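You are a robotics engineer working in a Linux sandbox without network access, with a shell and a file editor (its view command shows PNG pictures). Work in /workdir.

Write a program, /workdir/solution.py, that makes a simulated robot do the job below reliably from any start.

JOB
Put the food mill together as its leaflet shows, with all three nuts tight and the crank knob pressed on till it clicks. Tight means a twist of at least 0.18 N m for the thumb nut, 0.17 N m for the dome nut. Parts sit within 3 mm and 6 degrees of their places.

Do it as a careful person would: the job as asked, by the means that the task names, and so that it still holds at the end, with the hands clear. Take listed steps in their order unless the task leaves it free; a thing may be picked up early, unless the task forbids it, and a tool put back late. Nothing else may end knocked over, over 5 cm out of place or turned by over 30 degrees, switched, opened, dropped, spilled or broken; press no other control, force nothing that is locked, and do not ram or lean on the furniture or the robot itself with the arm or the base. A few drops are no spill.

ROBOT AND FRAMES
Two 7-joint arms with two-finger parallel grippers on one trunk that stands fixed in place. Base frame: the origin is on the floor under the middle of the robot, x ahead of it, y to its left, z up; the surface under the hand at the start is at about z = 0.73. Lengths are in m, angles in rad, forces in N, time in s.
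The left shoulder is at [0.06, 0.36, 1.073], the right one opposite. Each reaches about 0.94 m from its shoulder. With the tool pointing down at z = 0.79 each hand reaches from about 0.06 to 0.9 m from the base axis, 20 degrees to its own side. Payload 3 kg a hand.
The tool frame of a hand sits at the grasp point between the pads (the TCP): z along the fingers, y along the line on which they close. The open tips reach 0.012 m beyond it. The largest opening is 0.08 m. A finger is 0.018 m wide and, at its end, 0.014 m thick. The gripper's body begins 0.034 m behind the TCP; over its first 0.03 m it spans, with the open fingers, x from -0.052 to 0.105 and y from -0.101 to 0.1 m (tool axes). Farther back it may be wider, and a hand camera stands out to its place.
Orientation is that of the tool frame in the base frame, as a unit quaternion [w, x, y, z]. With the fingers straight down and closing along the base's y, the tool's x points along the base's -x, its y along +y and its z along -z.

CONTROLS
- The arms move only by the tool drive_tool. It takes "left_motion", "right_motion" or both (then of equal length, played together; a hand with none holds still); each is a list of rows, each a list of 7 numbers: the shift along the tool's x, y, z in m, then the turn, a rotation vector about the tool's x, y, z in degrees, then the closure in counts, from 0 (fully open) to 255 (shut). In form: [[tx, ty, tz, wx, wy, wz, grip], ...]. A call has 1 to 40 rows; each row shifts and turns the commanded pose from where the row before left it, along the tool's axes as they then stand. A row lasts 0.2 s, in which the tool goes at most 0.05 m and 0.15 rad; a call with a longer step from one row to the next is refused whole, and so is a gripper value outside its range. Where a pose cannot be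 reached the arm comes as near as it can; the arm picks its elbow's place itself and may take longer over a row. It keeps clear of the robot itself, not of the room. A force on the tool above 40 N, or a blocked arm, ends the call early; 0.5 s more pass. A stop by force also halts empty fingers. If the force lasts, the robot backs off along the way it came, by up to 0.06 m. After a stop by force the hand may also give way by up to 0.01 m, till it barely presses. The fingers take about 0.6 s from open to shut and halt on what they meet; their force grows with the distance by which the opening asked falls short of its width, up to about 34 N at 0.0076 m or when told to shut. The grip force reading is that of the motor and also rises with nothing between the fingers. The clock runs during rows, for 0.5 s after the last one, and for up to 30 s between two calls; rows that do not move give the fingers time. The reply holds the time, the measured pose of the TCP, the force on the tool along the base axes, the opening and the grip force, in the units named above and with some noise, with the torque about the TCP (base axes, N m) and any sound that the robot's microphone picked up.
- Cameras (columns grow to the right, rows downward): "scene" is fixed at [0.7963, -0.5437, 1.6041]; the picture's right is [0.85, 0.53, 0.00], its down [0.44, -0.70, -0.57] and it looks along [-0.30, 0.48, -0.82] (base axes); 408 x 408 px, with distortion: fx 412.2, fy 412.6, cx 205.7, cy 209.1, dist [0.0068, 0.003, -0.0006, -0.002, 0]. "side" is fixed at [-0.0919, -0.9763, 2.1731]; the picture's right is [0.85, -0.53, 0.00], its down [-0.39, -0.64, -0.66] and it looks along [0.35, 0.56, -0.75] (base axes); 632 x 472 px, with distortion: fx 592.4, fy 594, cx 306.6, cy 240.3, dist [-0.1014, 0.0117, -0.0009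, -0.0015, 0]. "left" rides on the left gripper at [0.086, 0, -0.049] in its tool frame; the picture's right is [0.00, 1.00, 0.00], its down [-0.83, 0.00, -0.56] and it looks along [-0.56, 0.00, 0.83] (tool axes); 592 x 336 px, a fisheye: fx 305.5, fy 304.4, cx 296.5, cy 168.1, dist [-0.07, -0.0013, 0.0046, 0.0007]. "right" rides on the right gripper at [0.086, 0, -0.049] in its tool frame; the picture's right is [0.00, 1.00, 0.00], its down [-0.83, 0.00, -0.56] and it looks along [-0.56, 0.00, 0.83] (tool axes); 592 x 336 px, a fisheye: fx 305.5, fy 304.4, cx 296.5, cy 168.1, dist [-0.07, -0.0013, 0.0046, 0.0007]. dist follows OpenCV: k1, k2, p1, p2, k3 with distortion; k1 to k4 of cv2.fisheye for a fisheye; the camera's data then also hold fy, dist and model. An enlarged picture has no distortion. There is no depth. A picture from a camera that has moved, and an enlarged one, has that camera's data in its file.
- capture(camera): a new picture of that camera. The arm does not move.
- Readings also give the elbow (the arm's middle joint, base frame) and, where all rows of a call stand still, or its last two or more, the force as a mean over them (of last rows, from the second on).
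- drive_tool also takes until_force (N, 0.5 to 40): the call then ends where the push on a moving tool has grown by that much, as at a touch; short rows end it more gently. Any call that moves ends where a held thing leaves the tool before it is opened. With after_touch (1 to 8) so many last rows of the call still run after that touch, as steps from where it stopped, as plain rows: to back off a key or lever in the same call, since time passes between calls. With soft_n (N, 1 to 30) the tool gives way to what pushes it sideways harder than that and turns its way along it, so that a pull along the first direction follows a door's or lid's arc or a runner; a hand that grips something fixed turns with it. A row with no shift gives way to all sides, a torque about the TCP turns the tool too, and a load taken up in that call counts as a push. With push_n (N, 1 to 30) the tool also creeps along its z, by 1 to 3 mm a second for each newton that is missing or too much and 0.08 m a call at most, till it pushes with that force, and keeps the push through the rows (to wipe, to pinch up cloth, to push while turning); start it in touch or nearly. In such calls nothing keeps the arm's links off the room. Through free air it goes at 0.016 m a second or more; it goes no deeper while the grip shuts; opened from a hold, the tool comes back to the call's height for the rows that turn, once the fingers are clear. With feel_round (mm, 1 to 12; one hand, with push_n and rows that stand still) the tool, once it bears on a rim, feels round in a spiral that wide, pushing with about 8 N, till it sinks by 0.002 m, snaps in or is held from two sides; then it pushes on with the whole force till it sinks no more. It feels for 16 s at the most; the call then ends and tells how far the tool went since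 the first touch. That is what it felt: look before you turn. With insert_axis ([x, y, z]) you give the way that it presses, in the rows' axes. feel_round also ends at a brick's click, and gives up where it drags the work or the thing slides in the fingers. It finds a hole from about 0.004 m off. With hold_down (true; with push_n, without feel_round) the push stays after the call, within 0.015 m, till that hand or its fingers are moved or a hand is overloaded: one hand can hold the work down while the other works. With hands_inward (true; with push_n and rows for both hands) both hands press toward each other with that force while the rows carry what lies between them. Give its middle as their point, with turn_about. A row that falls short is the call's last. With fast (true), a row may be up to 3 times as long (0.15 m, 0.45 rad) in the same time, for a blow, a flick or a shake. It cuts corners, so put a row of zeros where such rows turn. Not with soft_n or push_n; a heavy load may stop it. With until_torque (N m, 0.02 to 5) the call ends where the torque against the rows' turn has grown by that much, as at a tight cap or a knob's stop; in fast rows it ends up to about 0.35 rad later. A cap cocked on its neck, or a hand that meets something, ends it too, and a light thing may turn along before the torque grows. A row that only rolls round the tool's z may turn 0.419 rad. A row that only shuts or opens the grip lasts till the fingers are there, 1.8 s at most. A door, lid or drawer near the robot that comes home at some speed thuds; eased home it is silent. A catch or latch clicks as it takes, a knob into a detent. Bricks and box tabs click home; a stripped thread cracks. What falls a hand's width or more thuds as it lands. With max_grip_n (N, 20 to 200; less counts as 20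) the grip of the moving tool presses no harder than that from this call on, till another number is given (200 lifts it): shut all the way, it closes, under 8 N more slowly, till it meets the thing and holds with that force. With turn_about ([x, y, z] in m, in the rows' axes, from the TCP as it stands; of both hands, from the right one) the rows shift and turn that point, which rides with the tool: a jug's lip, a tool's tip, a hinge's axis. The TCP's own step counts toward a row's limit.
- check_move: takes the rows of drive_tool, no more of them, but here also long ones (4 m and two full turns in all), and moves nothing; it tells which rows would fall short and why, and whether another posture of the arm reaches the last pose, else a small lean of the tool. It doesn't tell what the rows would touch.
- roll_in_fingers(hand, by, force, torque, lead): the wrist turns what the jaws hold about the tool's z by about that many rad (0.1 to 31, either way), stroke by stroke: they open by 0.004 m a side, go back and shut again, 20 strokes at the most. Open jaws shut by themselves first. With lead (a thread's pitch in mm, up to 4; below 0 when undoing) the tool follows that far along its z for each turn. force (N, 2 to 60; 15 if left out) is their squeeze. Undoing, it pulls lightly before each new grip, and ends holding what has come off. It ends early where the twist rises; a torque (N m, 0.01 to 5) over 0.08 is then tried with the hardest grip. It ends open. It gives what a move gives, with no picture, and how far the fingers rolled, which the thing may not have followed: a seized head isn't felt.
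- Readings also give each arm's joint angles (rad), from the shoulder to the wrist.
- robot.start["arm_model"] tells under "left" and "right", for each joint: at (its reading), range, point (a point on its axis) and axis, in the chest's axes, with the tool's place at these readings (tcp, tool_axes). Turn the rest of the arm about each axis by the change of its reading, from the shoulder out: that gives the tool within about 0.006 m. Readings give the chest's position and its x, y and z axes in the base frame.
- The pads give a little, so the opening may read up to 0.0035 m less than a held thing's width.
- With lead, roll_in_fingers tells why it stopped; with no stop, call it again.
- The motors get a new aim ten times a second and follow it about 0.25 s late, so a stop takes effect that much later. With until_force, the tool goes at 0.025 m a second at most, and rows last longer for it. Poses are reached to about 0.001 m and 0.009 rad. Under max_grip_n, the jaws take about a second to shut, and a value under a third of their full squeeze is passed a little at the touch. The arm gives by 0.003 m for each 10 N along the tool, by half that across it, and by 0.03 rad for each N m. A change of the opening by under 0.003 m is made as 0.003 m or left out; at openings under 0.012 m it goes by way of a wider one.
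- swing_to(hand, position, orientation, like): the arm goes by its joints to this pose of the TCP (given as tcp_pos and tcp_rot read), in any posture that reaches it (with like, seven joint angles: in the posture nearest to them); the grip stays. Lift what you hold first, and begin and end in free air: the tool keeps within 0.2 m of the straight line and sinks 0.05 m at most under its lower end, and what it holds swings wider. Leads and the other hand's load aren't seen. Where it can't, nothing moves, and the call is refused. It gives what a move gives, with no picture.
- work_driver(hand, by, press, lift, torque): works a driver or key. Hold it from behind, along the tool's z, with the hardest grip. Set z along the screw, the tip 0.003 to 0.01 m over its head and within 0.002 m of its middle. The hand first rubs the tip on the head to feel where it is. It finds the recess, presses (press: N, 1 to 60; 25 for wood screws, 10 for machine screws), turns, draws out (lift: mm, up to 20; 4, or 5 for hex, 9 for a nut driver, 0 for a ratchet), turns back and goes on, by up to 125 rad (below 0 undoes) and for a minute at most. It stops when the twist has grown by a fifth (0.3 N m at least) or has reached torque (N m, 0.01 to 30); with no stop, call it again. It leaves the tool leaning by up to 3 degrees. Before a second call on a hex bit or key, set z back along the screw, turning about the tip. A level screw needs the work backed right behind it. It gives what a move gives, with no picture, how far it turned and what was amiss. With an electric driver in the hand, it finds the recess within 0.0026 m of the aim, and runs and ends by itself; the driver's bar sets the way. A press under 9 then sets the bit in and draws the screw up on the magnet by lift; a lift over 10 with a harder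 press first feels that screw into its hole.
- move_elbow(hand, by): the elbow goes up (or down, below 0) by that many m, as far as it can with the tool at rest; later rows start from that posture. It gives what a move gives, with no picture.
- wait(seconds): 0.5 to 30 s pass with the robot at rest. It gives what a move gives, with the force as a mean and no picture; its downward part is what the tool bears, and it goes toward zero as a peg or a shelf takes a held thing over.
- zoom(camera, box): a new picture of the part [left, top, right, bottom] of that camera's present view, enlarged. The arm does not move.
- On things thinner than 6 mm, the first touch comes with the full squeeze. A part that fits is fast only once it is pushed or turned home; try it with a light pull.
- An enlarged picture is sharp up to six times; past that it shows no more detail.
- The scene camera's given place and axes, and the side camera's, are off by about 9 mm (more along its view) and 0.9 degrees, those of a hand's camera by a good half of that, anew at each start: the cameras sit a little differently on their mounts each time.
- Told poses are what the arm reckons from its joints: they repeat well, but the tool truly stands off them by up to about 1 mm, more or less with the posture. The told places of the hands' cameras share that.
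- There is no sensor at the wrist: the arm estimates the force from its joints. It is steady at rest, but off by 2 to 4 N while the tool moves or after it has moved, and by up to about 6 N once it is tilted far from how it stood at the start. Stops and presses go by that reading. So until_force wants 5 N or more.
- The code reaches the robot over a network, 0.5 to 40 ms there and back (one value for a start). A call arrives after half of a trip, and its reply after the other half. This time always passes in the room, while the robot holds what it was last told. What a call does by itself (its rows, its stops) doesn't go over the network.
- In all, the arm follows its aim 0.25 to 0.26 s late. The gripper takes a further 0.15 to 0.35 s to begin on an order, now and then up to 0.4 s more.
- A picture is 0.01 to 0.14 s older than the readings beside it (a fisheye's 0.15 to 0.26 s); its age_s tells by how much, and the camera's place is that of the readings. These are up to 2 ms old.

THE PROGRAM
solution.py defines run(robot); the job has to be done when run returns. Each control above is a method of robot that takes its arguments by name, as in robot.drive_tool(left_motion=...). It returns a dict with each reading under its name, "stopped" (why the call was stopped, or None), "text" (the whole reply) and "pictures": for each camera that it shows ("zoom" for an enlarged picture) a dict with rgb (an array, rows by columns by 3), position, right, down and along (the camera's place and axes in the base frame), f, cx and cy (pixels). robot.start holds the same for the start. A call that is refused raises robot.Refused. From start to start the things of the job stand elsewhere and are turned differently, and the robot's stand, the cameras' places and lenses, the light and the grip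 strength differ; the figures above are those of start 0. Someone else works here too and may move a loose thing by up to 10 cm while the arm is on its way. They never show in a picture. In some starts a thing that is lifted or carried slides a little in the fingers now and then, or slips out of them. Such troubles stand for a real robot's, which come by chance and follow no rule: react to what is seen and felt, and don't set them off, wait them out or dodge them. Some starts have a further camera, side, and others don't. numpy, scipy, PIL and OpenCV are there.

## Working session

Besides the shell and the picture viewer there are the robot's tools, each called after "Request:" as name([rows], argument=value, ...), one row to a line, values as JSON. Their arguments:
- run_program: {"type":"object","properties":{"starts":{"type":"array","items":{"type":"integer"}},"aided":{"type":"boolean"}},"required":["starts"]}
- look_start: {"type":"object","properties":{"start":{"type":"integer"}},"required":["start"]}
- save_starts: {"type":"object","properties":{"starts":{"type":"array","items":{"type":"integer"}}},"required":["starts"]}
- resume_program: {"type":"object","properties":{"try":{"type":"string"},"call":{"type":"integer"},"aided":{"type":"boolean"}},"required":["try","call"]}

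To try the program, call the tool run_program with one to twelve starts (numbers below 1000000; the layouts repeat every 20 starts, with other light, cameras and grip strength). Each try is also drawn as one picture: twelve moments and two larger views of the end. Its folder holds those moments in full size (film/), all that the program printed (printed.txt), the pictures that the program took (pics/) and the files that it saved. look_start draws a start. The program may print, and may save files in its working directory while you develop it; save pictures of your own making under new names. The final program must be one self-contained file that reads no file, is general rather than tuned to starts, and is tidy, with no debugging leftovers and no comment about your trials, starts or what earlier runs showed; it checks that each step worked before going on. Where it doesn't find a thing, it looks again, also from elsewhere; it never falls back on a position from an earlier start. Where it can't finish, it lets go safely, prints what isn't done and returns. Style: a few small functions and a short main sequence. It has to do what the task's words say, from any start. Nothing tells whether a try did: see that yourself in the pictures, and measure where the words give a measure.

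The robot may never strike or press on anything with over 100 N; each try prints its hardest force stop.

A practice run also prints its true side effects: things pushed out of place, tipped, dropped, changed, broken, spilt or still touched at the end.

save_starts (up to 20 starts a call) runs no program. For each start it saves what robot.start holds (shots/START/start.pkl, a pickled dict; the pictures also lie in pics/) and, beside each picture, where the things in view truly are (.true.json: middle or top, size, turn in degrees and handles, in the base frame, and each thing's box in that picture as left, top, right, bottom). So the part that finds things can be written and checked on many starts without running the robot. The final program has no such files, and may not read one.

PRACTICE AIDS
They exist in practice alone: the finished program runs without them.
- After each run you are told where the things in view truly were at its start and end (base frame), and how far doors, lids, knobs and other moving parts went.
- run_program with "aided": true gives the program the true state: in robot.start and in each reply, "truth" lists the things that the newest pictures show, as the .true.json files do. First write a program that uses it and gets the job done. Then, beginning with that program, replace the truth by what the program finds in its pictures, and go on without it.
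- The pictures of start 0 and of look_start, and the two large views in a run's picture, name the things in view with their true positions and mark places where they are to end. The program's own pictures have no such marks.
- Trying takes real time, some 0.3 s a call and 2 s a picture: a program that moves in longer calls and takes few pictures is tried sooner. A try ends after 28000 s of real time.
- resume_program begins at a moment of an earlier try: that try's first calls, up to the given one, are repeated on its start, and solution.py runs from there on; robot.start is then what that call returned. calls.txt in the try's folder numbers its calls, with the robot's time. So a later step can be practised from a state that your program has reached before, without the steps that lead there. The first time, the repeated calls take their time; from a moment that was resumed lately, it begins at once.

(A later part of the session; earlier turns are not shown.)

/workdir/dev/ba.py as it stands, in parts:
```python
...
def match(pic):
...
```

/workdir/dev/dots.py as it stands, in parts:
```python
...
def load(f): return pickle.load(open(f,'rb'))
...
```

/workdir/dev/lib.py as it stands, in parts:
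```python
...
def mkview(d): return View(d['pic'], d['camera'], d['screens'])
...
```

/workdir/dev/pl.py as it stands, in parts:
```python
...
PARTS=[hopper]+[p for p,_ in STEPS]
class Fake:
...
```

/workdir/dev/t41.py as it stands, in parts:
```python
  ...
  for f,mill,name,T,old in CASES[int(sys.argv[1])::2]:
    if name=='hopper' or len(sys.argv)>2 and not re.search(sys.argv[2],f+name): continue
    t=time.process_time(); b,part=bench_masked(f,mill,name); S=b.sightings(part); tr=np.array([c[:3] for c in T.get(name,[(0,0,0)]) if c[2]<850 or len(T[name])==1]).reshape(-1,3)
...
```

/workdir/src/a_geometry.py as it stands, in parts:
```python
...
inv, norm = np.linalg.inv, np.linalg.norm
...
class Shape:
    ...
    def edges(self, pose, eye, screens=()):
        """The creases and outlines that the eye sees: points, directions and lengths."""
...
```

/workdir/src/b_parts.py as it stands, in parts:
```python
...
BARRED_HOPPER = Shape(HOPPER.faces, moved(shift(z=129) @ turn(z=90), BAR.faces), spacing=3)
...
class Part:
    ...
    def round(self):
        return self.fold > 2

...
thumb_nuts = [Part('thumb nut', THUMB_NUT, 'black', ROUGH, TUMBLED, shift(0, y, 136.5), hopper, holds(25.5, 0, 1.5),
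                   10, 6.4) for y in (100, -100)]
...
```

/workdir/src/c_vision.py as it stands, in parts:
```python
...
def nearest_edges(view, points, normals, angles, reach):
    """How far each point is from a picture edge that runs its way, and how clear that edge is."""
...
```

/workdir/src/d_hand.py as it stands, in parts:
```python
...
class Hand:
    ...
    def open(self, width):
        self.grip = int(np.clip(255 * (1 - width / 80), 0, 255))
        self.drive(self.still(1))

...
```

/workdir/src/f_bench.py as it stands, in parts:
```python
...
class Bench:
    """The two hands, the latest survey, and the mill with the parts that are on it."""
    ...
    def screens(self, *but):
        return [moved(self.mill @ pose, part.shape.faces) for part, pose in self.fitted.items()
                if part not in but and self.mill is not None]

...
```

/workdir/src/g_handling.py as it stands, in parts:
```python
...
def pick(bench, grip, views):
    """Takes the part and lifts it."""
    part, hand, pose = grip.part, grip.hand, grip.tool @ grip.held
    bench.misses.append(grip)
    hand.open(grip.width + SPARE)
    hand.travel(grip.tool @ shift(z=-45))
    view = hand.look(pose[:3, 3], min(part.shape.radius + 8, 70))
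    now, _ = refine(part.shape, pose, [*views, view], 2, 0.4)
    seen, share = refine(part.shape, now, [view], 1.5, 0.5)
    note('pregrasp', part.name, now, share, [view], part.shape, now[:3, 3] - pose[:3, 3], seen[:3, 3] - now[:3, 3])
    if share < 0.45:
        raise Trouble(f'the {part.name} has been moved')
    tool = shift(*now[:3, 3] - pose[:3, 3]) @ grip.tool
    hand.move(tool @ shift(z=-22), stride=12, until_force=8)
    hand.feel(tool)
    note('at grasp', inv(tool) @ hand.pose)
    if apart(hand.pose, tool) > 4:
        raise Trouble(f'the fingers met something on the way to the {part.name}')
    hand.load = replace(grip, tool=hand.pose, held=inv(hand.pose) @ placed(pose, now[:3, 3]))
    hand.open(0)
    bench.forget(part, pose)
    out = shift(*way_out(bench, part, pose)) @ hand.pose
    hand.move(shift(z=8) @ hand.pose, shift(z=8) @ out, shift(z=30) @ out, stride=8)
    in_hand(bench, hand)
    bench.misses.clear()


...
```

```bash
cd /workdir/dev && ls -la ../runs/023_start14/ring* ../runs/023_start5/ring* ../runs/023_start12/ring001.pkl; sed -i "s/    if name=='hopper' or len/    if not os.path.exists(f) or 'start10' in f or 'start12' in f or name=='hopper' or len/" t41.py; export OMP_NUM_THREADS=1 OPENBLAS_NUM_THREADS=1; (timeout 570 python t41.py 0 "nut|knob|bush|disc|bar" > /tmp/a0.txt 2>&1 &  timeout 570 python t41.py 1 "nut|knob|bush|disc|bar" > /tmp/a1.txt 2>&1; wait); cat /tmp/a0.txt /tmp/a1.txt | sort; grep -E "DROPPED thumb|thumb nut" ../runs/023_start10/log.txt | sed -E 's/ +/ /g' | cut -c1-150 | tail -14
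```

```text
-rw-r--r-- 1 agent agent 10557655 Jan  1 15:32 ../runs/023_start12/ring001.pkl
[1244] inspect thumb nut [441.59 -22.36 759.71]/[ 91.1 78.5 -63.6] 0.52 tilt 110.09 [436.44 -17.85 754.92]/[ -3.6 119.6 -134. ] #69
[1263] inspect thumb nut [ 707.79 -391.57 764.45]/[-108.7 6.9 136.1] 0.51 tilt 77.20 [ 693.89 -402.7 763.39]/[ -94.1 0.8 -152.1] #70
[1280] inspect thumb nut [ 717.03 -234.01 775.83]/[ 12.9 57.8 -23. ] 0.64 tilt 58.77 [ 707.2 -236.43 758.96]/[33.5 17.8 72. ] #71
[1318] inspect thumb nut [416.28 -18.32 756.17]/[ 65.3 14. -143.2] 0.55 tilt 49.04 [419.36 -24.35 742.13]/[-75.7 8.2 21.8] #72
[1338] inspect thumb nut [ 615.15 -245.82 739.34]/[ 86.1 2.8 -154.2] 0.54 tilt 58.37 [ 607.11 -227.85 743.06]/[-9. 58.2 9.2] #73
[1338] TROUBLE the thumb nut is nowhere to be seen
[1377] inspect thumb nut [415.79 -20.92 746.52]/[-8.5 40.5 22.7] 0.55 tilt 41.08 [436.44 -17.85 754.92]/[ -3.6 119.6 -134. ] #74
[1394] inspect thumb nut [ 710.54 -395.92 779.09]/[-117.9 0.4 135.6] 0.55 tilt 82.03 [ 693.89 -402.7 763.39]/[ -94.1 0.8 -152.1] #75
[1456] sightings thumb nut [(0.55, 416, -17, 753), (0.55, 438, -15, 749), (0.43, 608, -228, 741), (0.42, 709, -414, 763)]
[1487] inspect thumb nut [416.41 -19.36 756.18]/[ 63.6 15.3 -140.9] 0.54 tilt 48.56 [416.05 -16.94 753.2 ]/[ -3.3 6.7 -127.3] #77
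[1505] inspect thumb nut [416.7 -17.81 750.23]/[ 19. 12.8 -110.9] 0.52 tilt 19.46 [437.53 -14.6 748.71]/[ 62.8 -23.3 42.6] #78
[1527] inspect thumb nut [ 616.64 -244.9 741.75]/[ 88.6 5.9 -149.1] 0.59 tilt 61.42 [ 608.42 -228.01 740.7 ]/[54. 56.7 44.9] #79
[1558] inspect thumb nut [ 728.01 -405.93 781.34]/[-110.9 21.5 118.9] 0.56 tilt 86.02 [ 709.35 -413.73 763.23]/[ 2. 47.2 10.6] #80
[1575] inspect thumb nut [ 720.43 -249.7 773.42]/[-125. 0.7 128.9] 0.54 tilt 88.23 [ 700.06 -243.13 760.38]/[ 106.9 -28.5 -118.3] #81ls: cannot access '../runs/023_start14/ring*': No such file or directory
ls: cannot access '../runs/023_start5/ring*': No such file or directory
```

```bash
cd /workdir && for d in runs/019* runs/02*; do echo -n "${d#runs/}:$(ls $d/ring*.pkl 2>/dev/null | wc -l)/$(ls $d/n*.pkl 2>/dev/null | wc -l) "; done; echo; du -sh runs shots v; ls shots | wc -l; cat /tmp/a0.txt /tmp/a1.txt; cmp <(cat src/*.py dev/hooks.py) solution.py && echo built
```

```text
019_start16:1/143 019_start2:3/123 020_start0:1/16 020_start1:7/48 020_start10:2/22 020_start11:6/31 020_start15:2/50 020_start19:1/10 020_start6:1/14 020_start9:1/16 021_start20:3/100 021_start21:1/84 021_start24:2/121 021_start26:9/99 021_start30:5/123 021_start33:2/67 021_start35:5/88 021_start37:8/94 022_start40:1/73 022_start44:2/75 022_start46:9/101 022_start49:6/27 022_start50:8/99 022_start53:1/73 022_start55:2/88 022_start57:7/91 023_start10:9/111 023_start12:6/97 023_start14:0/99 023_start18:0/88 023_start2:0/19 023_start3:0/31 023_start5:0/99 023_start6:0/119 023_start7:0/119 023_start8:0/87 024_start12:0/0 025_start12:0/0 
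7.5G	runs
76M	shots
12M	v
20
built
```

```bash
cd /workdir && cat > dev/t43.py <<'EOF'
from pl import *
import collections
def axis_share(shape,pose,views,screens=()):
    m=np.zeros(3); t=np.full(3,1e-9)
    for view in views:
        points,normals,angles,weights=view.edges(shape,pose,screens)
        if not len(points): continue
        offsets,span,clear=nearest_edges(view,points,normals,angles,0.5)
        n2=(normals@pose[:3,:3])**2
        m=m+((clear*(abs(offsets)<.6))*weights)@n2; t=t+weights@n2
    return m.sum()/t.sum(), (m/t).min()+.25
R=collections.defaultdict(list)
for f in sorted(glob.glob('/workdir/runs/02[12]_start*/log.txt'))[int(sys.argv[1])::2]:
    b=Bench(Fake()); 
    for l in open(f):
        m=re.match(r'\[\d+\] (measure|in hand|hover|mill|pregrasp) ?([a-z ]*?) ?\[.*?\]/\[.*?\] ([\d.]+) .*?#(\d+)',l)
        if not m: continue
        D=load(f.replace('log.txt',f'n{int(m[4]):03d}.pkl')); pose=[a for a in D['args'] if isinstance(a,np.ndarray)][0]
        part=next((p for p in PARTS if p.name==m[2]),hopper)
        if m[1]=='mill': b.mill=pose
        shape=BARRED_HOPPER if part is hopper and cross_bar in b.fitted else part.shape
        scr=b.screens(part,*([cross_bar] if part is hopper else [])) if m[1]!='pregrasp' else ()
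        plain,worst=axis_share(shape,pose,[mkview(v) for v in D['views']],scr)
        if float(m[3])>0.5: R[m[1],part.name].append((round(worst,2),round(plain,2),float(m[3]),f[14:-8],m[4]))
        if m[1]=='measure' and float(m[3])>.5 and part is not thumb_nuts[0]: b.fitted[part]=inv(b.mill)@pose
for k in sorted(R): print(k,len(R[k]),[tuple(map(lambda x:float(x) if not isinstance(x,str) else x,r)) for r in sorted(R[k])[:2] if r[0]<0.72])
EOF
cd dev; export OMP_NUM_THREADS=1 OPENBLAS_NUM_THREADS=1; (timeout 570 python t43.py 0 > /tmp/a0.txt 2>&1 &  timeout 570 python t43.py 1 > /tmp/a1.txt 2>&1; wait); cat /tmp/a0.txt /tmp/a1.txt | sort | grep -v "\[\]"; wc -l /tmp/a0.txt
```

```text
('hover', 'hopper') 67 [(0.61, 0.58, 0.57, '021_start30', '110'), (0.62, 0.6, 0.61, '021_start24', '104')]
('in hand', 'thumb nut') 92 [(0.58, 0.68, 0.84, '021_start35', '88')]
('mill', 'hopper') 101 [(0.59, 0.5, 0.53, '021_start30', '73'), (0.64, 0.51, 0.53, '021_start24', '58')]
('pregrasp', 'crank arm') 13 [(0.36, 0.65, 0.92, '021_start20', '80'), (0.43, 0.71, 0.95, '021_start24', '115')]
('pregrasp', 'crank arm') 5 [(0.56, 0.75, 0.95, '022_start44', '63')]
('pregrasp', 'crank knob') 5 [(0.68, 0.53, 0.93, '022_start40', '75'), (0.71, 0.74, 0.96, '022_start40', '79')]
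('pregrasp', 'sieve disc') 9 [(0.56, 0.59, 0.9, '021_start20', '5')]
('pregrasp', 'sieve disc') 9 [(0.71, 0.62, 0.93, '022_start49', '5')]
('pregrasp', 'thumb nut') 46 [(0.56, 0.43, 0.83, '022_start50', '51'), (0.63, 0.43, 0.59, '022_start46', '54')]
26 /tmp/a0.txt
```

Request:
run_program(starts=[60,61,62,63,64,65,66,67,68,69])

```text
start 60: the program crashed; ended at 117 s after 46 calls; force stops 0; side effects: none; picture: runs/026_start60/film.png
truly, at the start (base frame, m): mill hopper middle [0.581, -0.252, 0.799], turned -91.0 degrees; sieve disc middle [0.675, 0.125, 0.757], turned 90.0 degrees; paddle rotor middle [0.675, -0.025, 0.797], turned -90.0 degrees; cross bar middle [0.575, 0.05, 0.751], turned -90.0 degrees; bearing bush middle [0.51, -0.06, 0.747], turned 90.0 degrees; crank arm middle [0.51, 0.121, 0.763], turned -90.0 degrees; thumb nut middle [0.405, 0.186, 0.74], turned 80.0 degrees; thumb nut middle [0.399, 0.082, 0.737], turned -122.0 degrees; dome nut middle [0.464, 0.161, 0.748], turned -122.0 degrees; crank knob middle [0.531, 0.001, 0.753], turned -87.0 degrees; shaker beaker middle [0.63, 0.27, 0.796], turned -90.0 degrees; sealing ring middle [0.527, 0.275, 0.75], turned 90.0 degrees; food mill leaflet middle [0.875, -0.18, 0.863], turned -91.0 degrees; mill parts board middle [0.58, 0.05, 0.744], turned -90.0 degrees; shaker lid middle [0.527, 0.368, 0.766], turned 90.0 degrees; mixing wheel middle [0.442, 0.275, 0.754], turned 90.0 degrees
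truly, at the end (base frame, m): mill hopper middle [0.581, -0.252, 0.799], turned -91.0 degrees; sieve disc middle [0.675, 0.125, 0.757], turned 90.0 degrees; paddle rotor middle [0.675, -0.025, 0.797], turned -90.0 degrees; cross bar middle [0.575, 0.05, 0.751], turned -90.0 degrees; bearing bush middle [0.51, -0.06, 0.747], turned 90.0 degrees; crank arm middle [0.51, 0.121, 0.763], turned -90.0 degrees; thumb nut middle [0.405, 0.186, 0.74], turned 80.0 degrees; thumb nut middle [0.399, 0.082, 0.737], turned -122.0 degrees; dome nut middle [0.464, 0.161, 0.748], turned -122.0 degrees; crank knob middle [0.531, 0.001, 0.753], turned -87.0 degrees; mill parts board middle [0.58, 0.05, 0.744], turned -90.0 degrees; shaker beaker middle [0.63, 0.27, 0.796], turned -90.0 degrees; sealing ring middle [0.527, 0.275, 0.75], turned 90.0 degrees; mixing wheel middle [0.442, 0.275, 0.754], turned 90.0 degrees; drying board middle [0.487, 0.32, 0.739], turned -90.0 degrees; food mill leaflet middle [0.875, -0.18, 0.863], turned -91.0 degrees
Traceback (most recent call last):
  File "solution.py", line 1393, in run
    fit(bench, part, fasten)
    ~~~^^^^^^^^^^^^^^^^^^^^^
  File "solution.py", line 1362, in fit
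    pose = last_seen[part] = bring(bench, part, last_seen)
                             ~~~~~^^^^^^^^^^^^^^^^^^^^^^^^
  File "solution.py", line 1341, in bring
    pose, views = locate(bench, part, last_seen.get(part))
                  ~~~~~~^^^^^^^^^^^^^^^^^^^^^^^^^^^^^^^^^^
  File "solution.py", line 931, in locate
    pose, share, views = inspect(bench, part, guess)
                         ~~~~~~~^^^^^^^^^^^^^^^^^^^^
  File "solution.py", line 911, in inspect
    pose, share = fit_near(part, guess, views, bench.screens(part) if apart(guess, bench.mill) < 220 else ())
                  ~~~~~~~~^^^^^^^^^^^^^^^^^^^^^^^^^^^^^^^^^^^^^^^^^^^^^^^^^^^^^^^^^^^^^^^^^^^^^^^^^^^^^^^^^^^
  File "solution.py", line 899, in fit_near
    colour = tinted(part, guess, views * 2, offsets)
  File "solution.py", line 744, in tinted
    return np.minimum(1, 0.3 + votes(views, masks, core + offsets[..., None, :]).mean(0))
                               ~~~~~^^^^^^^^^^^^^^^^^^^^^^^^^^^^^^^^^^^^^^^^^^^^
  File "solution.py", line 708, in votes
    found, shown = sum(sample(np.dstack([mask * view.clear, view.clear]), view.pixels(points))
                   ~~~^^^^^^^^^^^^^^^^^^^^^^^^^^^^^^^^^^^^^^^^^^^^^^^^^^^^^^^^^^^^^^^^^^^^^^^^
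  File "solution.py", line 708, in <genexpr>
    found, shown = sum(sample(np.dstack([mask * view.clear, view.clear]), view.pixels(points))
                                                ^^^^^^^^^^
AttributeError: 'View' object has no attribute 'clear'

start 61: the program crashed; ended at 117 s after 46 calls; force stops 0; side effects: none; picture: runs/026_start61/film.png
truly, at the start (base frame, m): mill hopper middle [0.499, -0.14, 0.799], turned -90.0 degrees; sieve disc middle [0.575, 0.225, 0.757], turned 90.0 degrees; paddle rotor middle [0.575, 0.075, 0.797], turned -90.0 degrees; cross bar middle [0.475, 0.15, 0.751], turned -90.0 degrees; bearing bush middle [0.43, -0.03, 0.737], turned -73.0 degrees; crank arm middle [0.422, 0.252, 0.763], turned 73.0 degrees; thumb nut middle [0.324, 0.304, 0.74], turned 180.0 degrees; thumb nut middle [0.291, 0.155, 0.737], turned 10.0 degrees; dome nut middle [0.362, 0.123, 0.748], turned 157.0 degrees; crank knob middle [0.41, 0.105, 0.761], turned 90.0 degrees; shaker beaker middle [0.53, 0.37, 0.796], turned -90.0 degrees; sealing ring middle [0.427, 0.375, 0.75], turned 90.0 degrees; mill parts board middle [0.48, 0.15, 0.744], turned -90.0 degrees; wooden tray middle [0.46, -0.405, 0.747], turned -90.0 degrees; tea towel middle [0.438, -0.429, 0.759], its own corners [[0.587, -0.384, 0.737], [0.45, -0.407, 0.737], [0.318, -0.503, 0.748], [0.409, -0.442, 0.788]], 19% lying open; gravy shaker leaflet middle [0.844, 0.37, 0.863], turned -90.0 degrees
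truly, at the end (base frame, m): mill hopper middle [0.499, -0.14, 0.799], turned -90.0 degrees; sieve disc middle [0.575, 0.225, 0.757], turned 90.0 degrees; paddle rotor middle [0.575, 0.075, 0.797], turned -90.0 degrees; cross bar middle [0.475, 0.15, 0.751], turned -90.0 degrees; bearing bush middle [0.43, -0.03, 0.737], turned -73.0 degrees; crank arm middle [0.422, 0.252, 0.763], turned 73.0 degrees; thumb nut middle [0.324, 0.304, 0.74], turned 180.0 degrees; thumb nut middle [0.291, 0.155, 0.737], turned 10.0 degrees; dome nut middle [0.362, 0.123, 0.748], turned 157.0 degrees; crank knob middle [0.41, 0.105, 0.761], turned 90.0 degrees; mill parts board middle [0.48, 0.15, 0.744], turned -90.0 degrees; shaker beaker middle [0.53, 0.37, 0.796], turned -90.0 degrees; sealing ring middle [0.427, 0.375, 0.75], turned 90.0 degrees; tea towel middle [0.438, -0.429, 0.759], its own corners [[0.587, -0.384, 0.737], [0.45, -0.407, 0.737], [0.318, -0.503, 0.748], [0.409, -0.442, 0.788]], 19% lying open; mixing wheel middle [0.342, 0.375, 0.754], turned 90.0 degrees; drying board middle [0.387, 0.42, 0.739], turned -90.0 degrees
Traceback (most recent call last):
  File "solution.py", line 1393, in run
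    fit(bench, part, fasten)
    ~~~^^^^^^^^^^^^^^^^^^^^^
  File "solution.py", line 1362, in fit
    pose = last_seen[part] = bring(bench, part, last_seen)
                             ~~~~~^^^^^^^^^^^^^^^^^^^^^^^^
  File "solution.py", line 1341, in bring
    pose, views = locate(bench, part, last_seen.get(part))
                  ~~~~~~^^^^^^^^^^^^^^^^^^^^^^^^^^^^^^^^^^
  File "solution.py", line 931, in locate
    pose, share, views = inspect(bench, part, guess)
                         ~~~~~~~^^^^^^^^^^^^^^^^^^^^
  File "solution.py", line 911, in inspect
    pose, share = fit_near(part, guess, views, bench.screens(part) if apart(guess, bench.mill) < 220 else ())
                  ~~~~~~~~^^^^^^^^^^^^^^^^^^^^^^^^^^^^^^^^^^^^^^^^^^^^^^^^^^^^^^^^^^^^^^^^^^^^^^^^^^^^^^^^^^^
  File "solution.py", line 899, in fit_near
    colour = tinted(part, guess, views * 2, offsets)
  File "solution.py", line 744, in tinted
    return np.minimum(1, 0.3 + votes(views, masks, core + offsets[..., None, :]).mean(0))
                               ~~~~~^^^^^^^^^^^^^^^^^^^^^^^^^^^^^^^^^^^^^^^^^^^^
  File "solution.py", line 708, in votes
    found, shown = sum(sample(np.dstack([mask * view.clear, view.clear]), view.pixels(points))
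                   ~~~^^^^^^^^^^^^^^^^^^^^^^^^^^^^^^^^^^^^^^^^^^^^^^^^^^^^^^^^^^^^^^^^^^^^^^^^
  File "solution.py", line 708, in <genexpr>
    found, shown = sum(sample(np.dstack([mask * view.clear, view.clear]), view.pixels(points))
                                                ^^^^^^^^^^
AttributeError: 'View' object has no attribute 'clear'

start 62: the program crashed; ended at 116 s after 46 calls; force stops 0; side effects: none; picture: runs/026_start62/film.png
truly, at the start (base frame, m): mill hopper middle [0.561, -0.188, 0.799], turned -89.0 degrees; sieve disc middle [0.675, 0.175, 0.757], turned 90.0 degrees; paddle rotor middle [0.675, 0.025, 0.797], turned -90.0 degrees; cross bar middle [0.575, 0.1, 0.751], turned -90.0 degrees; bearing bush middle [0.517, -0.025, 0.747], turned -149.0 degrees; crank arm middle [0.507, 0.194, 0.763], turned -70.0 degrees; thumb nut middle [0.405, 0.22, 0.74], turned -83.0 degrees; thumb nut middle [0.426, 0.112, 0.747], turned -106.0 degrees; dome nut middle [0.434, 0.012, 0.748], turned 4.0 degrees; crank knob middle [0.51, 0.055, 0.761], turned 90.0 degrees; shaker beaker middle [0.63, 0.32, 0.796], turned -90.0 degrees; mixing wheel middle [0.442, 0.325, 0.754], turned 90.0 degrees; sealing ring middle [0.527, 0.325, 0.75], turned 90.0 degrees; drying board middle [0.487, 0.37, 0.739], turned -90.0 degrees; shaker lid middle [0.527, 0.418, 0.766], turned 90.0 degrees; mill parts board middle [0.58, 0.1, 0.744], turned -90.0 degrees
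truly, at the end (base frame, m): mill hopper middle [0.561, -0.188, 0.799], turned -89.0 degrees; sieve disc middle [0.675, 0.175, 0.757], turned 90.0 degrees; paddle rotor middle [0.675, 0.025, 0.797], turned -90.0 degrees; cross bar middle [0.575, 0.1, 0.751], turned -90.0 degrees; bearing bush middle [0.517, -0.025, 0.747], turned -149.0 degrees; crank arm middle [0.507, 0.194, 0.763], turned -70.0 degrees; thumb nut middle [0.405, 0.22, 0.74], turned -83.0 degrees; thumb nut middle [0.426, 0.112, 0.747], turned -106.0 degrees; dome nut middle [0.434, 0.012, 0.748], turned 4.0 degrees; crank knob middle [0.51, 0.055, 0.761], turned 90.0 degrees; mill parts board middle [0.58, 0.1, 0.744], turned -90.0 degrees; shaker beaker middle [0.63, 0.32, 0.796], turned -90.0 degrees; sealing ring middle [0.527, 0.325, 0.75], turned 90.0 degrees; mixing wheel middle [0.442, 0.325, 0.754], turned 90.0 degrees; drying board middle [0.487, 0.37, 0.739], turned -90.0 degrees; shaker lid middle [0.527, 0.418, 0.766], turned 90.0 degrees
Traceback (most recent call last):
  File "solution.py", line 1393, in run
    fit(bench, part, fasten)
    ~~~^^^^^^^^^^^^^^^^^^^^^
  File "solution.py", line 1362, in fit
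    pose = last_seen[part] = bring(bench, part, last_seen)
                             ~~~~~^^^^^^^^^^^^^^^^^^^^^^^^
  File "solution.py", line 1341, in bring
    pose, views = locate(bench, part, last_seen.get(part))
                  ~~~~~~^^^^^^^^^^^^^^^^^^^^^^^^^^^^^^^^^^
  File "solution.py", line 931, in locate
    pose, share, views = inspect(bench, part, guess)
                         ~~~~~~~^^^^^^^^^^^^^^^^^^^^
  File "solution.py", line 911, in inspect
    pose, share = fit_near(part, guess, views, bench.screens(part) if apart(guess, bench.mill) < 220 else ())
                  ~~~~~~~~^^^^^^^^^^^^^^^^^^^^^^^^^^^^^^^^^^^^^^^^^^^^^^^^^^^^^^^^^^^^^^^^^^^^^^^^^^^^^^^^^^^
  File "solution.py", line 899, in fit_near
    colour = tinted(part, guess, views * 2, offsets)
  File "solution.py", line 744, in tinted
    return np.minimum(1, 0.3 + votes(views, masks, core + offsets[..., None, :]).mean(0))
                               ~~~~~^^^^^^^^^^^^^^^^^^^^^^^^^^^^^^^^^^^^^^^^^^^^
  File "solution.py", line 708, in votes
    found, shown = sum(sample(np.dstack([mask * view.clear, view.clear]), view.pixels(points))
                   ~~~^^^^^^^^^^^^^^^^^^^^^^^^^^^^^^^^^^^^^^^^^^^^^^^^^^^^^^^^^^^^^^^^^^^^^^^^
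  File "solution.py", line 708, in <genexpr>
    found, shown = sum(sample(np.dstack([mask * view.clear, view.clear]), view.pixels(points))
                                                ^^^^^^^^^^
AttributeError: 'View' object has no attribute 'clear'

start 63: the program crashed; ended at 111 s after 44 calls; force stops 0; side effects: none; picture: runs/026_start63/film.png
truly, at the start (base frame, m): mill hopper middle [0.482, -0.29, 0.799], turned -92.0 degrees; sieve disc middle [0.575, 0.075, 0.757], turned 90.0 degrees; paddle rotor middle [0.575, -0.075, 0.797], turned -90.0 degrees; cross bar middle [0.475, 0.0, 0.751], turned -90.0 degrees; bearing bush middle [0.429, -0.143, 0.747], turned -86.0 degrees; crank arm middle [0.4, 0.132, 0.759], turned -52.0 degrees; thumb nut middle [0.402, 0.002, 0.747], turned -2.0 degrees; thumb nut middle [0.301, 0.119, 0.737], turned -15.0 degrees; dome nut middle [0.304, -0.046, 0.744], turned 170.0 degrees; crank knob middle [0.41, -0.045, 0.761], turned 90.0 degrees; tea towel middle [0.438, -0.579, 0.759], its own corners [[0.587, -0.534, 0.737], [0.45, -0.557, 0.737], [0.318, -0.653, 0.748], [0.409, -0.592, 0.788]], 19% lying open; wooden tray middle [0.46, -0.555, 0.747], turned -90.0 degrees; shaker beaker middle [0.53, 0.22, 0.796], turned -90.0 degrees; gravy shaker leaflet middle [0.844, 0.22, 0.863], turned -90.0 degrees; mill parts board middle [0.48, 0.0, 0.744], turned -90.0 degrees; sealing ring middle [0.427, 0.225, 0.75], turned 90.0 degrees
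truly, at the end (base frame, m): mill hopper middle [0.482, -0.29, 0.799], turned -92.0 degrees; sieve disc middle [0.575, 0.075, 0.757], turned 90.0 degrees; paddle rotor middle [0.575, -0.075, 0.797], turned -90.0 degrees; cross bar middle [0.475, 0.0, 0.751], turned -90.0 degrees; bearing bush middle [0.429, -0.143, 0.747], turned -86.0 degrees; crank arm middle [0.4, 0.132, 0.759], turned -52.0 degrees; thumb nut middle [0.402, 0.002, 0.747], turned -2.0 degrees; thumb nut middle [0.301, 0.119, 0.737], turned -15.0 degrees; dome nut middle [0.304, -0.046, 0.744], turned 170.0 degrees; crank knob middle [0.41, -0.045, 0.761], turned 90.0 degrees; mill parts board middle [0.48, 0.0, 0.744], turned -90.0 degrees; shaker beaker middle [0.53, 0.22, 0.796], turned -90.0 degrees; gravy shaker leaflet middle [0.844, 0.22, 0.863], turned -90.0 degrees; goat cheese round middle [0.317, 0.523, 0.748], turned 90.0 degrees; goat cheese round middle [0.317, 0.589, 0.748], turned 90.0 degrees; lamb patty middle [0.417, 0.557, 0.747], turned 90.0 degrees
Traceback (most recent call last):
  File "solution.py", line 1393, in run
    fit(bench, part, fasten)
    ~~~^^^^^^^^^^^^^^^^^^^^^
  File "solution.py", line 1362, in fit
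    pose = last_seen[part] = bring(bench, part, last_seen)
                             ~~~~~^^^^^^^^^^^^^^^^^^^^^^^^
  File "solution.py", line 1341, in bring
    pose, views = locate(bench, part, last_seen.get(part))
                  ~~~~~~^^^^^^^^^^^^^^^^^^^^^^^^^^^^^^^^^^
  File "solution.py", line 931, in locate
    pose, share, views = inspect(bench, part, guess)
                         ~~~~~~~^^^^^^^^^^^^^^^^^^^^
  File "solution.py", line 911, in inspect
    pose, share = fit_near(part, guess, views, bench.screens(part) if apart(guess, bench.mill) < 220 else ())
                  ~~~~~~~~^^^^^^^^^^^^^^^^^^^^^^^^^^^^^^^^^^^^^^^^^^^^^^^^^^^^^^^^^^^^^^^^^^^^^^^^^^^^^^^^^^^
  File "solution.py", line 899, in fit_near
    colour = tinted(part, guess, views * 2, offsets)
  File "solution.py", line 744, in tinted
    return np.minimum(1, 0.3 + votes(views, masks, core + offsets[..., None, :]).mean(0))
                               ~~~~~^^^^^^^^^^^^^^^^^^^^^^^^^^^^^^^^^^^^^^^^^^^^
  File "solution.py", line 708, in votes
    found, shown = sum(sample(np.dstack([mask * view.clear, view.clear]), view.pixels(points))
                   ~~~^^^^^^^^^^^^^^^^^^^^^^^^^^^^^^^^^^^^^^^^^^^^^^^^^^^^^^^^^^^^^^^^^^^^^^^^
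  File "solution.py", line 708, in <genexpr>
    found, shown = sum(sample(np.dstack([mask * view.clear, view.clear]), view.pixels(points))
                                                ^^^^^^^^^^
AttributeError: 'View' object has no attribute 'clear'

start 64: the program crashed; ended at 116 s after 46 calls; force stops 0; side effects: none; picture: runs/026_start64/film.png
truly, at the start (base frame, m): mill hopper middle [0.614, -0.242, 0.799], turned -90.0 degrees; sieve disc middle [0.723, 0.126, 0.757], turned 90.0 degrees; paddle rotor middle [0.723, -0.024, 0.797], turned -90.0 degrees; cross bar middle [0.623, 0.051, 0.751], turned -90.0 degrees; bearing bush middle [0.558, -0.059, 0.747], turned 90.0 degrees; crank arm middle [0.585, 0.217, 0.755], turned 40.0 degrees; thumb nut middle [0.443, 0.183, 0.737], turned 133.0 degrees; thumb nut middle [0.486, 0.103, 0.747], turned -98.0 degrees; dome nut middle [0.472, 0.008, 0.748], turned 110.0 degrees; crank knob middle [0.558, 0.006, 0.761], turned 90.0 degrees; shaker beaker middle [0.68, 0.27, 0.796], turned -90.0 degrees; tea towel middle [0.588, -0.529, 0.759], its own corners [[0.738, -0.483, 0.737], [0.6, -0.507, 0.737], [0.468, -0.603, 0.748], [0.559, -0.542, 0.788]], 19% lying open; wooden tray middle [0.61, -0.505, 0.747], turned -90.0 degrees; mill parts board middle [0.628, 0.051, 0.744], turned -90.0 degrees; sealing ring middle [0.575, 0.276, 0.75], turned 90.0 degrees; mixing wheel middle [0.49, 0.276, 0.754], turned 90.0 degrees
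truly, at the end (base frame, m): mill hopper middle [0.614, -0.242, 0.799], turned -90.0 degrees; sieve disc middle [0.723, 0.126, 0.757], turned 90.0 degrees; paddle rotor middle [0.723, -0.024, 0.797], turned -90.0 degrees; cross bar middle [0.623, 0.051, 0.751], turned -90.0 degrees; bearing bush middle [0.558, -0.059, 0.747], turned 90.0 degrees; crank arm middle [0.585, 0.217, 0.755], turned 40.0 degrees; thumb nut middle [0.443, 0.183, 0.737], turned 133.0 degrees; thumb nut middle [0.486, 0.103, 0.747], turned -98.0 degrees; dome nut middle [0.472, 0.008, 0.748], turned 110.0 degrees; crank knob middle [0.558, 0.006, 0.761], turned 90.0 degrees; mill parts board middle [0.628, 0.051, 0.744], turned -90.0 degrees; shaker beaker middle [0.68, 0.27, 0.796], turned -90.0 degrees; sealing ring middle [0.575, 0.276, 0.75], turned 90.0 degrees; mixing wheel middle [0.49, 0.276, 0.754], turned 90.0 degrees; drying board middle [0.535, 0.321, 0.739], turned -90.0 degrees; shaker lid middle [0.575, 0.369, 0.766], turned 90.0 degrees
Traceback (most recent call last):
  File "solution.py", line 1393, in run
    fit(bench, part, fasten)
    ~~~^^^^^^^^^^^^^^^^^^^^^
  File "solution.py", line 1362, in fit
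    pose = last_seen[part] = bring(bench, part, last_seen)
                             ~~~~~^^^^^^^^^^^^^^^^^^^^^^^^
  File "solution.py", line 1341, in bring
    pose, views = locate(bench, part, last_seen.get(part))
                  ~~~~~~^^^^^^^^^^^^^^^^^^^^^^^^^^^^^^^^^^
  File "solution.py", line 931, in locate
    pose, share, views = inspect(bench, part, guess)
                         ~~~~~~~^^^^^^^^^^^^^^^^^^^^
  File "solution.py", line 911, in inspect
    pose, share = fit_near(part, guess, views, bench.screens(part) if apart(guess, bench.mill) < 220 else ())
                  ~~~~~~~~^^^^^^^^^^^^^^^^^^^^^^^^^^^^^^^^^^^^^^^^^^^^^^^^^^^^^^^^^^^^^^^^^^^^^^^^^^^^^^^^^^^
  File "solution.py", line 899, in fit_near
    colour = tinted(part, guess, views * 2, offsets)
  File "solution.py", line 744, in tinted
    return np.minimum(1, 0.3 + votes(views, masks, core + offsets[..., None, :]).mean(0))
                               ~~~~~^^^^^^^^^^^^^^^^^^^^^^^^^^^^^^^^^^^^^^^^^^^^
  File "solution.py", line 708, in votes
    found, shown = sum(sample(np.dstack([mask * view.clear, view.clear]), view.pixels(points))
                   ~~~^^^^^^^^^^^^^^^^^^^^^^^^^^^^^^^^^^^^^^^^^^^^^^^^^^^^^^^^^^^^^^^^^^^^^^^^
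  File "solution.py", line 708, in <genexpr>
    found, shown = sum(sample(np.dstack([mask * view.clear, view.clear]), view.pixels(points))
                                                ^^^^^^^^^^
AttributeError: 'View' object has no attribute 'clear'

start 65: the program crashed; ended at 118 s after 46 calls; force stops 0; side effects: none; picture: runs/026_start65/film.png
truly, at the start (base frame, m): mill hopper middle [0.666, -0.131, 0.799], turned -89.0 degrees; sieve disc middle [0.725, 0.225, 0.757], turned 90.0 degrees; paddle rotor middle [0.725, 0.075, 0.797], turned -90.0 degrees; cross bar middle [0.625, 0.15, 0.751], turned -90.0 degrees; bearing bush middle [0.56, 0.04, 0.747], turned 90.0 degrees; crank arm middle [0.56, 0.221, 0.763], turned -90.0 degrees; thumb nut middle [0.492, 0.294, 0.747], turned 99.0 degrees; thumb nut middle [0.503, 0.031, 0.747], turned 2.0 degrees; dome nut middle [0.446, 0.21, 0.738], turned -105.0 degrees; crank knob middle [0.56, 0.105, 0.761], turned 90.0 degrees; mixing wheel middle [0.492, 0.375, 0.754], turned 90.0 degrees; sealing ring middle [0.577, 0.375, 0.75], turned 90.0 degrees; shaker beaker middle [0.68, 0.37, 0.796], turned -90.0 degrees; mill parts board middle [0.63, 0.15, 0.744], turned -90.0 degrees; drying board middle [0.537, 0.42, 0.739], turned -90.0 degrees; spout cap middle [0.492, 0.46, 0.748], turned 90.0 degrees
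truly, at the end (base frame, m): mill hopper middle [0.666, -0.131, 0.799], turned -89.0 degrees; sieve disc middle [0.725, 0.225, 0.757], turned 90.0 degrees; paddle rotor middle [0.725, 0.075, 0.797], turned -90.0 degrees; cross bar middle [0.625, 0.15, 0.751], turned -90.0 degrees; bearing bush middle [0.56, 0.04, 0.747], turned 90.0 degrees; crank arm middle [0.56, 0.221, 0.763], turned -90.0 degrees; thumb nut middle [0.492, 0.294, 0.747], turned 99.0 degrees; thumb nut middle [0.503, 0.031, 0.747], turned 2.0 degrees; dome nut middle [0.446, 0.21, 0.738], turned -105.0 degrees; crank knob middle [0.56, 0.105, 0.761], turned 90.0 degrees; mill parts board middle [0.63, 0.15, 0.744], turned -90.0 degrees; shaker beaker middle [0.68, 0.37, 0.796], turned -90.0 degrees; sealing ring middle [0.577, 0.375, 0.75], turned 90.0 degrees; mixing wheel middle [0.492, 0.375, 0.754], turned 90.0 degrees; drying board middle [0.537, 0.42, 0.739], turned -90.0 degrees; shaker lid middle [0.577, 0.468, 0.766], turned 90.0 degrees
Traceback (most recent call last):
  File "solution.py", line 1393, in run
    fit(bench, part, fasten)
    ~~~^^^^^^^^^^^^^^^^^^^^^
  File "solution.py", line 1362, in fit
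    pose = last_seen[part] = bring(bench, part, last_seen)
                             ~~~~~^^^^^^^^^^^^^^^^^^^^^^^^
  File "solution.py", line 1341, in bring
    pose, views = locate(bench, part, last_seen.get(part))
                  ~~~~~~^^^^^^^^^^^^^^^^^^^^^^^^^^^^^^^^^^
  File "solution.py", line 931, in locate
    pose, share, views = inspect(bench, part, guess)
                         ~~~~~~~^^^^^^^^^^^^^^^^^^^^
  File "solution.py", line 911, in inspect
    pose, share = fit_near(part, guess, views, bench.screens(part) if apart(guess, bench.mill) < 220 else ())
                  ~~~~~~~~^^^^^^^^^^^^^^^^^^^^^^^^^^^^^^^^^^^^^^^^^^^^^^^^^^^^^^^^^^^^^^^^^^^^^^^^^^^^^^^^^^^
  File "solution.py", line 899, in fit_near
    colour = tinted(part, guess, views * 2, offsets)
  File "solution.py", line 744, in tinted
    return np.minimum(1, 0.3 + votes(views, masks, core + offsets[..., None, :]).mean(0))
                               ~~~~~^^^^^^^^^^^^^^^^^^^^^^^^^^^^^^^^^^^^^^^^^^^^
  File "solution.py", line 708, in votes
    found, shown = sum(sample(np.dstack([mask * view.clear, view.clear]), view.pixels(points))
                   ~~~^^^^^^^^^^^^^^^^^^^^^^^^^^^^^^^^^^^^^^^^^^^^^^^^^^^^^^^^^^^^^^^^^^^^^^^^
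  File "solution.py", line 708, in <genexpr>
    found, shown = sum(sample(np.dstack([mask * view.clear, view.clear]), view.pixels(points))
                                                ^^^^^^^^^^
AttributeError: 'View' object has no attribute 'clear'

start 66: the program crashed; ended at 117 s after 46 calls; force stops 0; side effects: none; picture: runs/026_start66/film.png
truly, at the start (base frame, m): mill hopper middle [0.502, -0.14, 0.799], turned -90.0 degrees; sieve disc middle [0.575, 0.225, 0.757], turned 90.0 degrees; paddle rotor middle [0.575, 0.075, 0.797], turned -90.0 degrees; cross bar middle [0.475, 0.15, 0.751], turned -90.0 degrees; bearing bush middle [0.41, 0.04, 0.747], turned 90.0 degrees; crank arm middle [0.426, 0.313, 0.745], turned 178.0 degrees; thumb nut middle [0.343, 0.286, 0.747], turned -109.0 degrees; thumb nut middle [0.301, 0.202, 0.742], turned 87.0 degrees; dome nut middle [0.282, 0.078, 0.738], turned 79.0 degrees; crank knob middle [0.41, 0.105, 0.761], turned 90.0 degrees; shaker beaker middle [0.53, 0.37, 0.796], turned -90.0 degrees; mill parts board middle [0.48, 0.15, 0.744], turned -90.0 degrees; sealing ring middle [0.427, 0.375, 0.75], turned 90.0 degrees; food mill leaflet middle [0.793, -0.154, 0.863], turned -91.0 degrees; shaker lid middle [0.427, 0.468, 0.766], turned 90.0 degrees; gravy shaker leaflet middle [0.844, 0.37, 0.863], turned -90.0 degrees
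truly, at the end (base frame, m): mill hopper middle [0.502, -0.14, 0.799], turned -90.0 degrees; sieve disc middle [0.575, 0.225, 0.757], turned 90.0 degrees; paddle rotor middle [0.575, 0.075, 0.797], turned -90.0 degrees; cross bar middle [0.475, 0.15, 0.751], turned -90.0 degrees; bearing bush middle [0.41, 0.04, 0.747], turned 90.0 degrees; crank arm middle [0.426, 0.313, 0.745], turned 178.0 degrees; thumb nut middle [0.343, 0.286, 0.747], turned -109.0 degrees; thumb nut middle [0.301, 0.202, 0.742], turned 87.0 degrees; dome nut middle [0.282, 0.078, 0.738], turned 79.0 degrees; crank knob middle [0.41, 0.105, 0.761], turned 90.0 degrees; mill parts board middle [0.48, 0.15, 0.744], turned -90.0 degrees; shaker beaker middle [0.53, 0.37, 0.796], turned -90.0 degrees; sealing ring middle [0.427, 0.375, 0.75], turned 90.0 degrees; tea towel middle [0.438, -0.429, 0.759], its own corners [[0.587, -0.384, 0.737], [0.45, -0.407, 0.737], [0.318, -0.503, 0.748], [0.409, -0.442, 0.788]], 19% lying open; mixing wheel middle [0.342, 0.375, 0.754], turned 90.0 degrees; drying board middle [0.387, 0.42, 0.739], turned -90.0 degrees
Traceback (most recent call last):
  File "solution.py", line 1393, in run
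    fit(bench, part, fasten)
    ~~~^^^^^^^^^^^^^^^^^^^^^
  File "solution.py", line 1362, in fit
    pose = last_seen[part] = bring(bench, part, last_seen)
                             ~~~~~^^^^^^^^^^^^^^^^^^^^^^^^
  File "solution.py", line 1341, in bring
    pose, views = locate(bench, part, last_seen.get(part))
                  ~~~~~~^^^^^^^^^^^^^^^^^^^^^^^^^^^^^^^^^^
  File "solution.py", line 931, in locate
    pose, share, views = inspect(bench, part, guess)
                         ~~~~~~~^^^^^^^^^^^^^^^^^^^^
  File "solution.py", line 911, in inspect
    pose, share = fit_near(part, guess, views, bench.screens(part) if apart(guess, bench.mill) < 220 else ())
                  ~~~~~~~~^^^^^^^^^^^^^^^^^^^^^^^^^^^^^^^^^^^^^^^^^^^^^^^^^^^^^^^^^^^^^^^^^^^^^^^^^^^^^^^^^^^
  File "solution.py", line 899, in fit_near
    colour = tinted(part, guess, views * 2, offsets)
  File "solution.py", line 744, in tinted
    return np.minimum(1, 0.3 + votes(views, masks, core + offsets[..., None, :]).mean(0))
                               ~~~~~^^^^^^^^^^^^^^^^^^^^^^^^^^^^^^^^^^^^^^^^^^^^
  File "solution.py", line 708, in votes
    found, shown = sum(sample(np.dstack([mask * view.clear, view.clear]), view.pixels(points))
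                   ~~~^^^^^^^^^^^^^^^^^^^^^^^^^^^^^^^^^^^^^^^^^^^^^^^^^^^^^^^^^^^^^^^^^^^^^^^^
  File "solution.py", line 708, in <genexpr>
    found, shown = sum(sample(np.dstack([mask * view.clear, view.clear]), view.pixels(points))
                                                ^^^^^^^^^^
AttributeError: 'View' object has no attribute 'clear'

start 67: the program crashed; ended at 112 s after 44 calls; force stops 0; side effects: none; picture: runs/026_start67/film.png
truly, at the start (base frame, m): mill hopper middle [0.468, -0.178, 0.799], turned -90.0 degrees; sieve disc middle [0.575, 0.175, 0.757], turned 90.0 degrees; paddle rotor middle [0.575, 0.025, 0.797], turned -90.0 degrees; cross bar middle [0.475, 0.1, 0.751], turned -90.0 degrees; bearing bush middle [0.41, -0.01, 0.747], turned 90.0 degrees; crank arm middle [0.408, 0.24, 0.757], turned -54.0 degrees; thumb nut middle [0.339, 0.214, 0.747], turned 80.0 degrees; thumb nut middle [0.367, 0.139, 0.747], turned 81.0 degrees; dome nut middle [0.318, 0.001, 0.748], turned -152.0 degrees; crank knob middle [0.41, 0.055, 0.761], turned 90.0 degrees; shaker beaker middle [0.53, 0.32, 0.796], turned -90.0 degrees; gravy shaker leaflet middle [0.844, 0.32, 0.863], turned -90.0 degrees; sealing ring middle [0.427, 0.325, 0.75], turned 90.0 degrees; mill parts board middle [0.48, 0.1, 0.744], turned -90.0 degrees; shaker lid middle [0.427, 0.418, 0.766], turned 90.0 degrees; drying board middle [0.387, 0.37, 0.739], turned -90.0 degrees
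truly, at the end (base frame, m): mill hopper middle [0.468, -0.178, 0.799], turned -90.0 degrees; sieve disc middle [0.575, 0.175, 0.757], turned 90.0 degrees; paddle rotor middle [0.575, 0.025, 0.797], turned -90.0 degrees; cross bar middle [0.475, 0.1, 0.751], turned -90.0 degrees; bearing bush middle [0.41, -0.01, 0.747], turned 90.0 degrees; crank arm middle [0.408, 0.24, 0.757], turned -54.0 degrees; thumb nut middle [0.339, 0.214, 0.747], turned 80.0 degrees; thumb nut middle [0.367, 0.139, 0.747], turned 81.0 degrees; dome nut middle [0.318, 0.001, 0.748], turned -152.0 degrees; crank knob middle [0.41, 0.055, 0.761], turned 90.0 degrees; shaker beaker middle [0.53, 0.32, 0.796], turned -90.0 degrees; mill parts board middle [0.48, 0.1, 0.744], turned -90.0 degrees; gravy shaker leaflet middle [0.844, 0.32, 0.863], turned -90.0 degrees; food mill leaflet middle [0.805, -0.126, 0.863], turned -95.0 degrees; shaker lid middle [0.427, 0.418, 0.766], turned 90.0 degrees; spout cap middle [0.342, 0.41, 0.748], turned 90.0 degrees
Traceback (most recent call last):
  File "solution.py", line 1393, in run
    fit(bench, part, fasten)
    ~~~^^^^^^^^^^^^^^^^^^^^^
  File "solution.py", line 1362, in fit
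    pose = last_seen[part] = bring(bench, part, last_seen)
                             ~~~~~^^^^^^^^^^^^^^^^^^^^^^^^
  File "solution.py", line 1341, in bring
    pose, views = locate(bench, part, last_seen.get(part))
                  ~~~~~~^^^^^^^^^^^^^^^^^^^^^^^^^^^^^^^^^^
  File "solution.py", line 931, in locate
    pose, share, views = inspect(bench, part, guess)
                         ~~~~~~~^^^^^^^^^^^^^^^^^^^^
  File "solution.py", line 911, in inspect
    pose, share = fit_near(part, guess, views, bench.screens(part) if apart(guess, bench.mill) < 220 else ())
                  ~~~~~~~~^^^^^^^^^^^^^^^^^^^^^^^^^^^^^^^^^^^^^^^^^^^^^^^^^^^^^^^^^^^^^^^^^^^^^^^^^^^^^^^^^^^
  File "solution.py", line 899, in fit_near
    colour = tinted(part, guess, views * 2, offsets)
  File "solution.py", line 744, in tinted
    return np.minimum(1, 0.3 + votes(views, masks, core + offsets[..., None, :]).mean(0))
                               ~~~~~^^^^^^^^^^^^^^^^^^^^^^^^^^^^^^^^^^^^^^^^^^^^
  File "solution.py", line 708, in votes
    found, shown = sum(sample(np.dstack([mask * view.clear, view.clear]), view.pixels(points))
                   ~~~^^^^^^^^^^^^^^^^^^^^^^^^^^^^^^^^^^^^^^^^^^^^^^^^^^^^^^^^^^^^^^^^^^^^^^^^
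  File "solution.py", line 708, in <genexpr>
    found, shown = sum(sample(np.dstack([mask * view.clear, view.clear]), view.pixels(points))
                                                ^^^^^^^^^^
AttributeError: 'View' object has no attribute 'clear'

start 68: the program crashed; ended at 111 s after 44 calls; force stops 0; side effects: none; picture: runs/026_start68/film.png
truly, at the start (base frame, m): mill hopper middle [0.575, -0.243, 0.799], turned -90.0 degrees; sieve disc middle [0.656, 0.141, 0.757], turned 96.0 degrees; paddle rotor middle [0.67, -0.009, 0.797], turned -84.0 degrees; cross bar middle [0.564, 0.056, 0.751], turned -84.0 degrees; bearing bush middle [0.51, -0.06, 0.747], turned 96.0 degrees; crank arm middle [0.5, 0.147, 0.763], turned 122.0 degrees; thumb nut middle [0.395, -0.033, 0.742], turned -88.0 degrees; thumb nut middle [0.412, 0.093, 0.747], turned 15.0 degrees; dome nut middle [0.431, 0.179, 0.748], turned -67.0 degrees; crank knob middle [0.503, 0.005, 0.761], turned 96.0 degrees; shaker beaker middle [0.63, 0.27, 0.796], turned -90.0 degrees; mill parts board middle [0.569, 0.057, 0.744], turned -84.0 degrees; tea towel middle [0.538, -0.529, 0.759], its own corners [[0.688, -0.483, 0.737], [0.55, -0.507, 0.737], [0.418, -0.603, 0.748], [0.509, -0.542, 0.788]], 19% lying open; wooden tray middle [0.56, -0.505, 0.747], turned -90.0 degrees; sealing ring middle [0.527, 0.275, 0.75], turned 90.0 degrees; mixing wheel middle [0.442, 0.275, 0.754], turned 90.0 degrees
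truly, at the end (base frame, m): mill hopper middle [0.575, -0.243, 0.799], turned -90.0 degrees; sieve disc middle [0.656, 0.141, 0.757], turned 96.0 degrees; paddle rotor middle [0.67, -0.009, 0.797], turned -84.0 degrees; cross bar middle [0.564, 0.056, 0.751], turned -84.0 degrees; bearing bush middle [0.51, -0.06, 0.747], turned 96.0 degrees; crank arm middle [0.5, 0.147, 0.763], turned 122.0 degrees; thumb nut middle [0.395, -0.033, 0.742], turned -88.0 degrees; thumb nut middle [0.412, 0.093, 0.747], turned 15.0 degrees; dome nut middle [0.431, 0.179, 0.748], turned -67.0 degrees; crank knob middle [0.503, 0.005, 0.761], turned 96.0 degrees; mill parts board middle [0.569, 0.057, 0.744], turned -84.0 degrees; goat cheese round middle [0.417, 0.573, 0.748], turned 90.0 degrees; food mill leaflet middle [0.949, -0.317, 0.863], turned -94.0 degrees; goat cheese round middle [0.417, 0.639, 0.748], turned 90.0 degrees; spout cap middle [0.442, 0.36, 0.748], turned 90.0 degrees; shaker beaker middle [0.63, 0.27, 0.796], turned -90.0 degrees
Traceback (most recent call last):
  File "solution.py", line 1393, in run
    fit(bench, part, fasten)
    ~~~^^^^^^^^^^^^^^^^^^^^^
  File "solution.py", line 1362, in fit
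    pose = last_seen[part] = bring(bench, part, last_seen)
                             ~~~~~^^^^^^^^^^^^^^^^^^^^^^^^
  File "solution.py", line 1341, in bring
    pose, views = locate(bench, part, last_seen.get(part))
                  ~~~~~~^^^^^^^^^^^^^^^^^^^^^^^^^^^^^^^^^^
  File "solution.py", line 931, in locate
    pose, share, views = inspect(bench, part, guess)
                         ~~~~~~~^^^^^^^^^^^^^^^^^^^^
  File "solution.py", line 911, in inspect
    pose, share = fit_near(part, guess, views, bench.screens(part) if apart(guess, bench.mill) < 220 else ())
                  ~~~~~~~~^^^^^^^^^^^^^^^^^^^^^^^^^^^^^^^^^^^^^^^^^^^^^^^^^^^^^^^^^^^^^^^^^^^^^^^^^^^^^^^^^^^
  File "solution.py", line 899, in fit_near
    colour = tinted(part, guess, views * 2, offsets)
  File "solution.py", line 744, in tinted
    return np.minimum(1, 0.3 + votes(views, masks, core + offsets[..., None, :]).mean(0))
                               ~~~~~^^^^^^^^^^^^^^^^^^^^^^^^^^^^^^^^^^^^^^^^^^^^
  File "solution.py", line 708, in votes
    found, shown = sum(sample(np.dstack([mask * view.clear, view.clear]), view.pixels(points))
                   ~~~^^^^^^^^^^^^^^^^^^^^^^^^^^^^^^^^^^^^^^^^^^^^^^^^^^^^^^^^^^^^^^^^^^^^^^^^
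  File "solution.py", line 708, in <genexpr>
    found, shown = sum(sample(np.dstack([mask * view.clear, view.clear]), view.pixels(points))
                                                ^^^^^^^^^^
AttributeError: 'View' object has no attribute 'clear'

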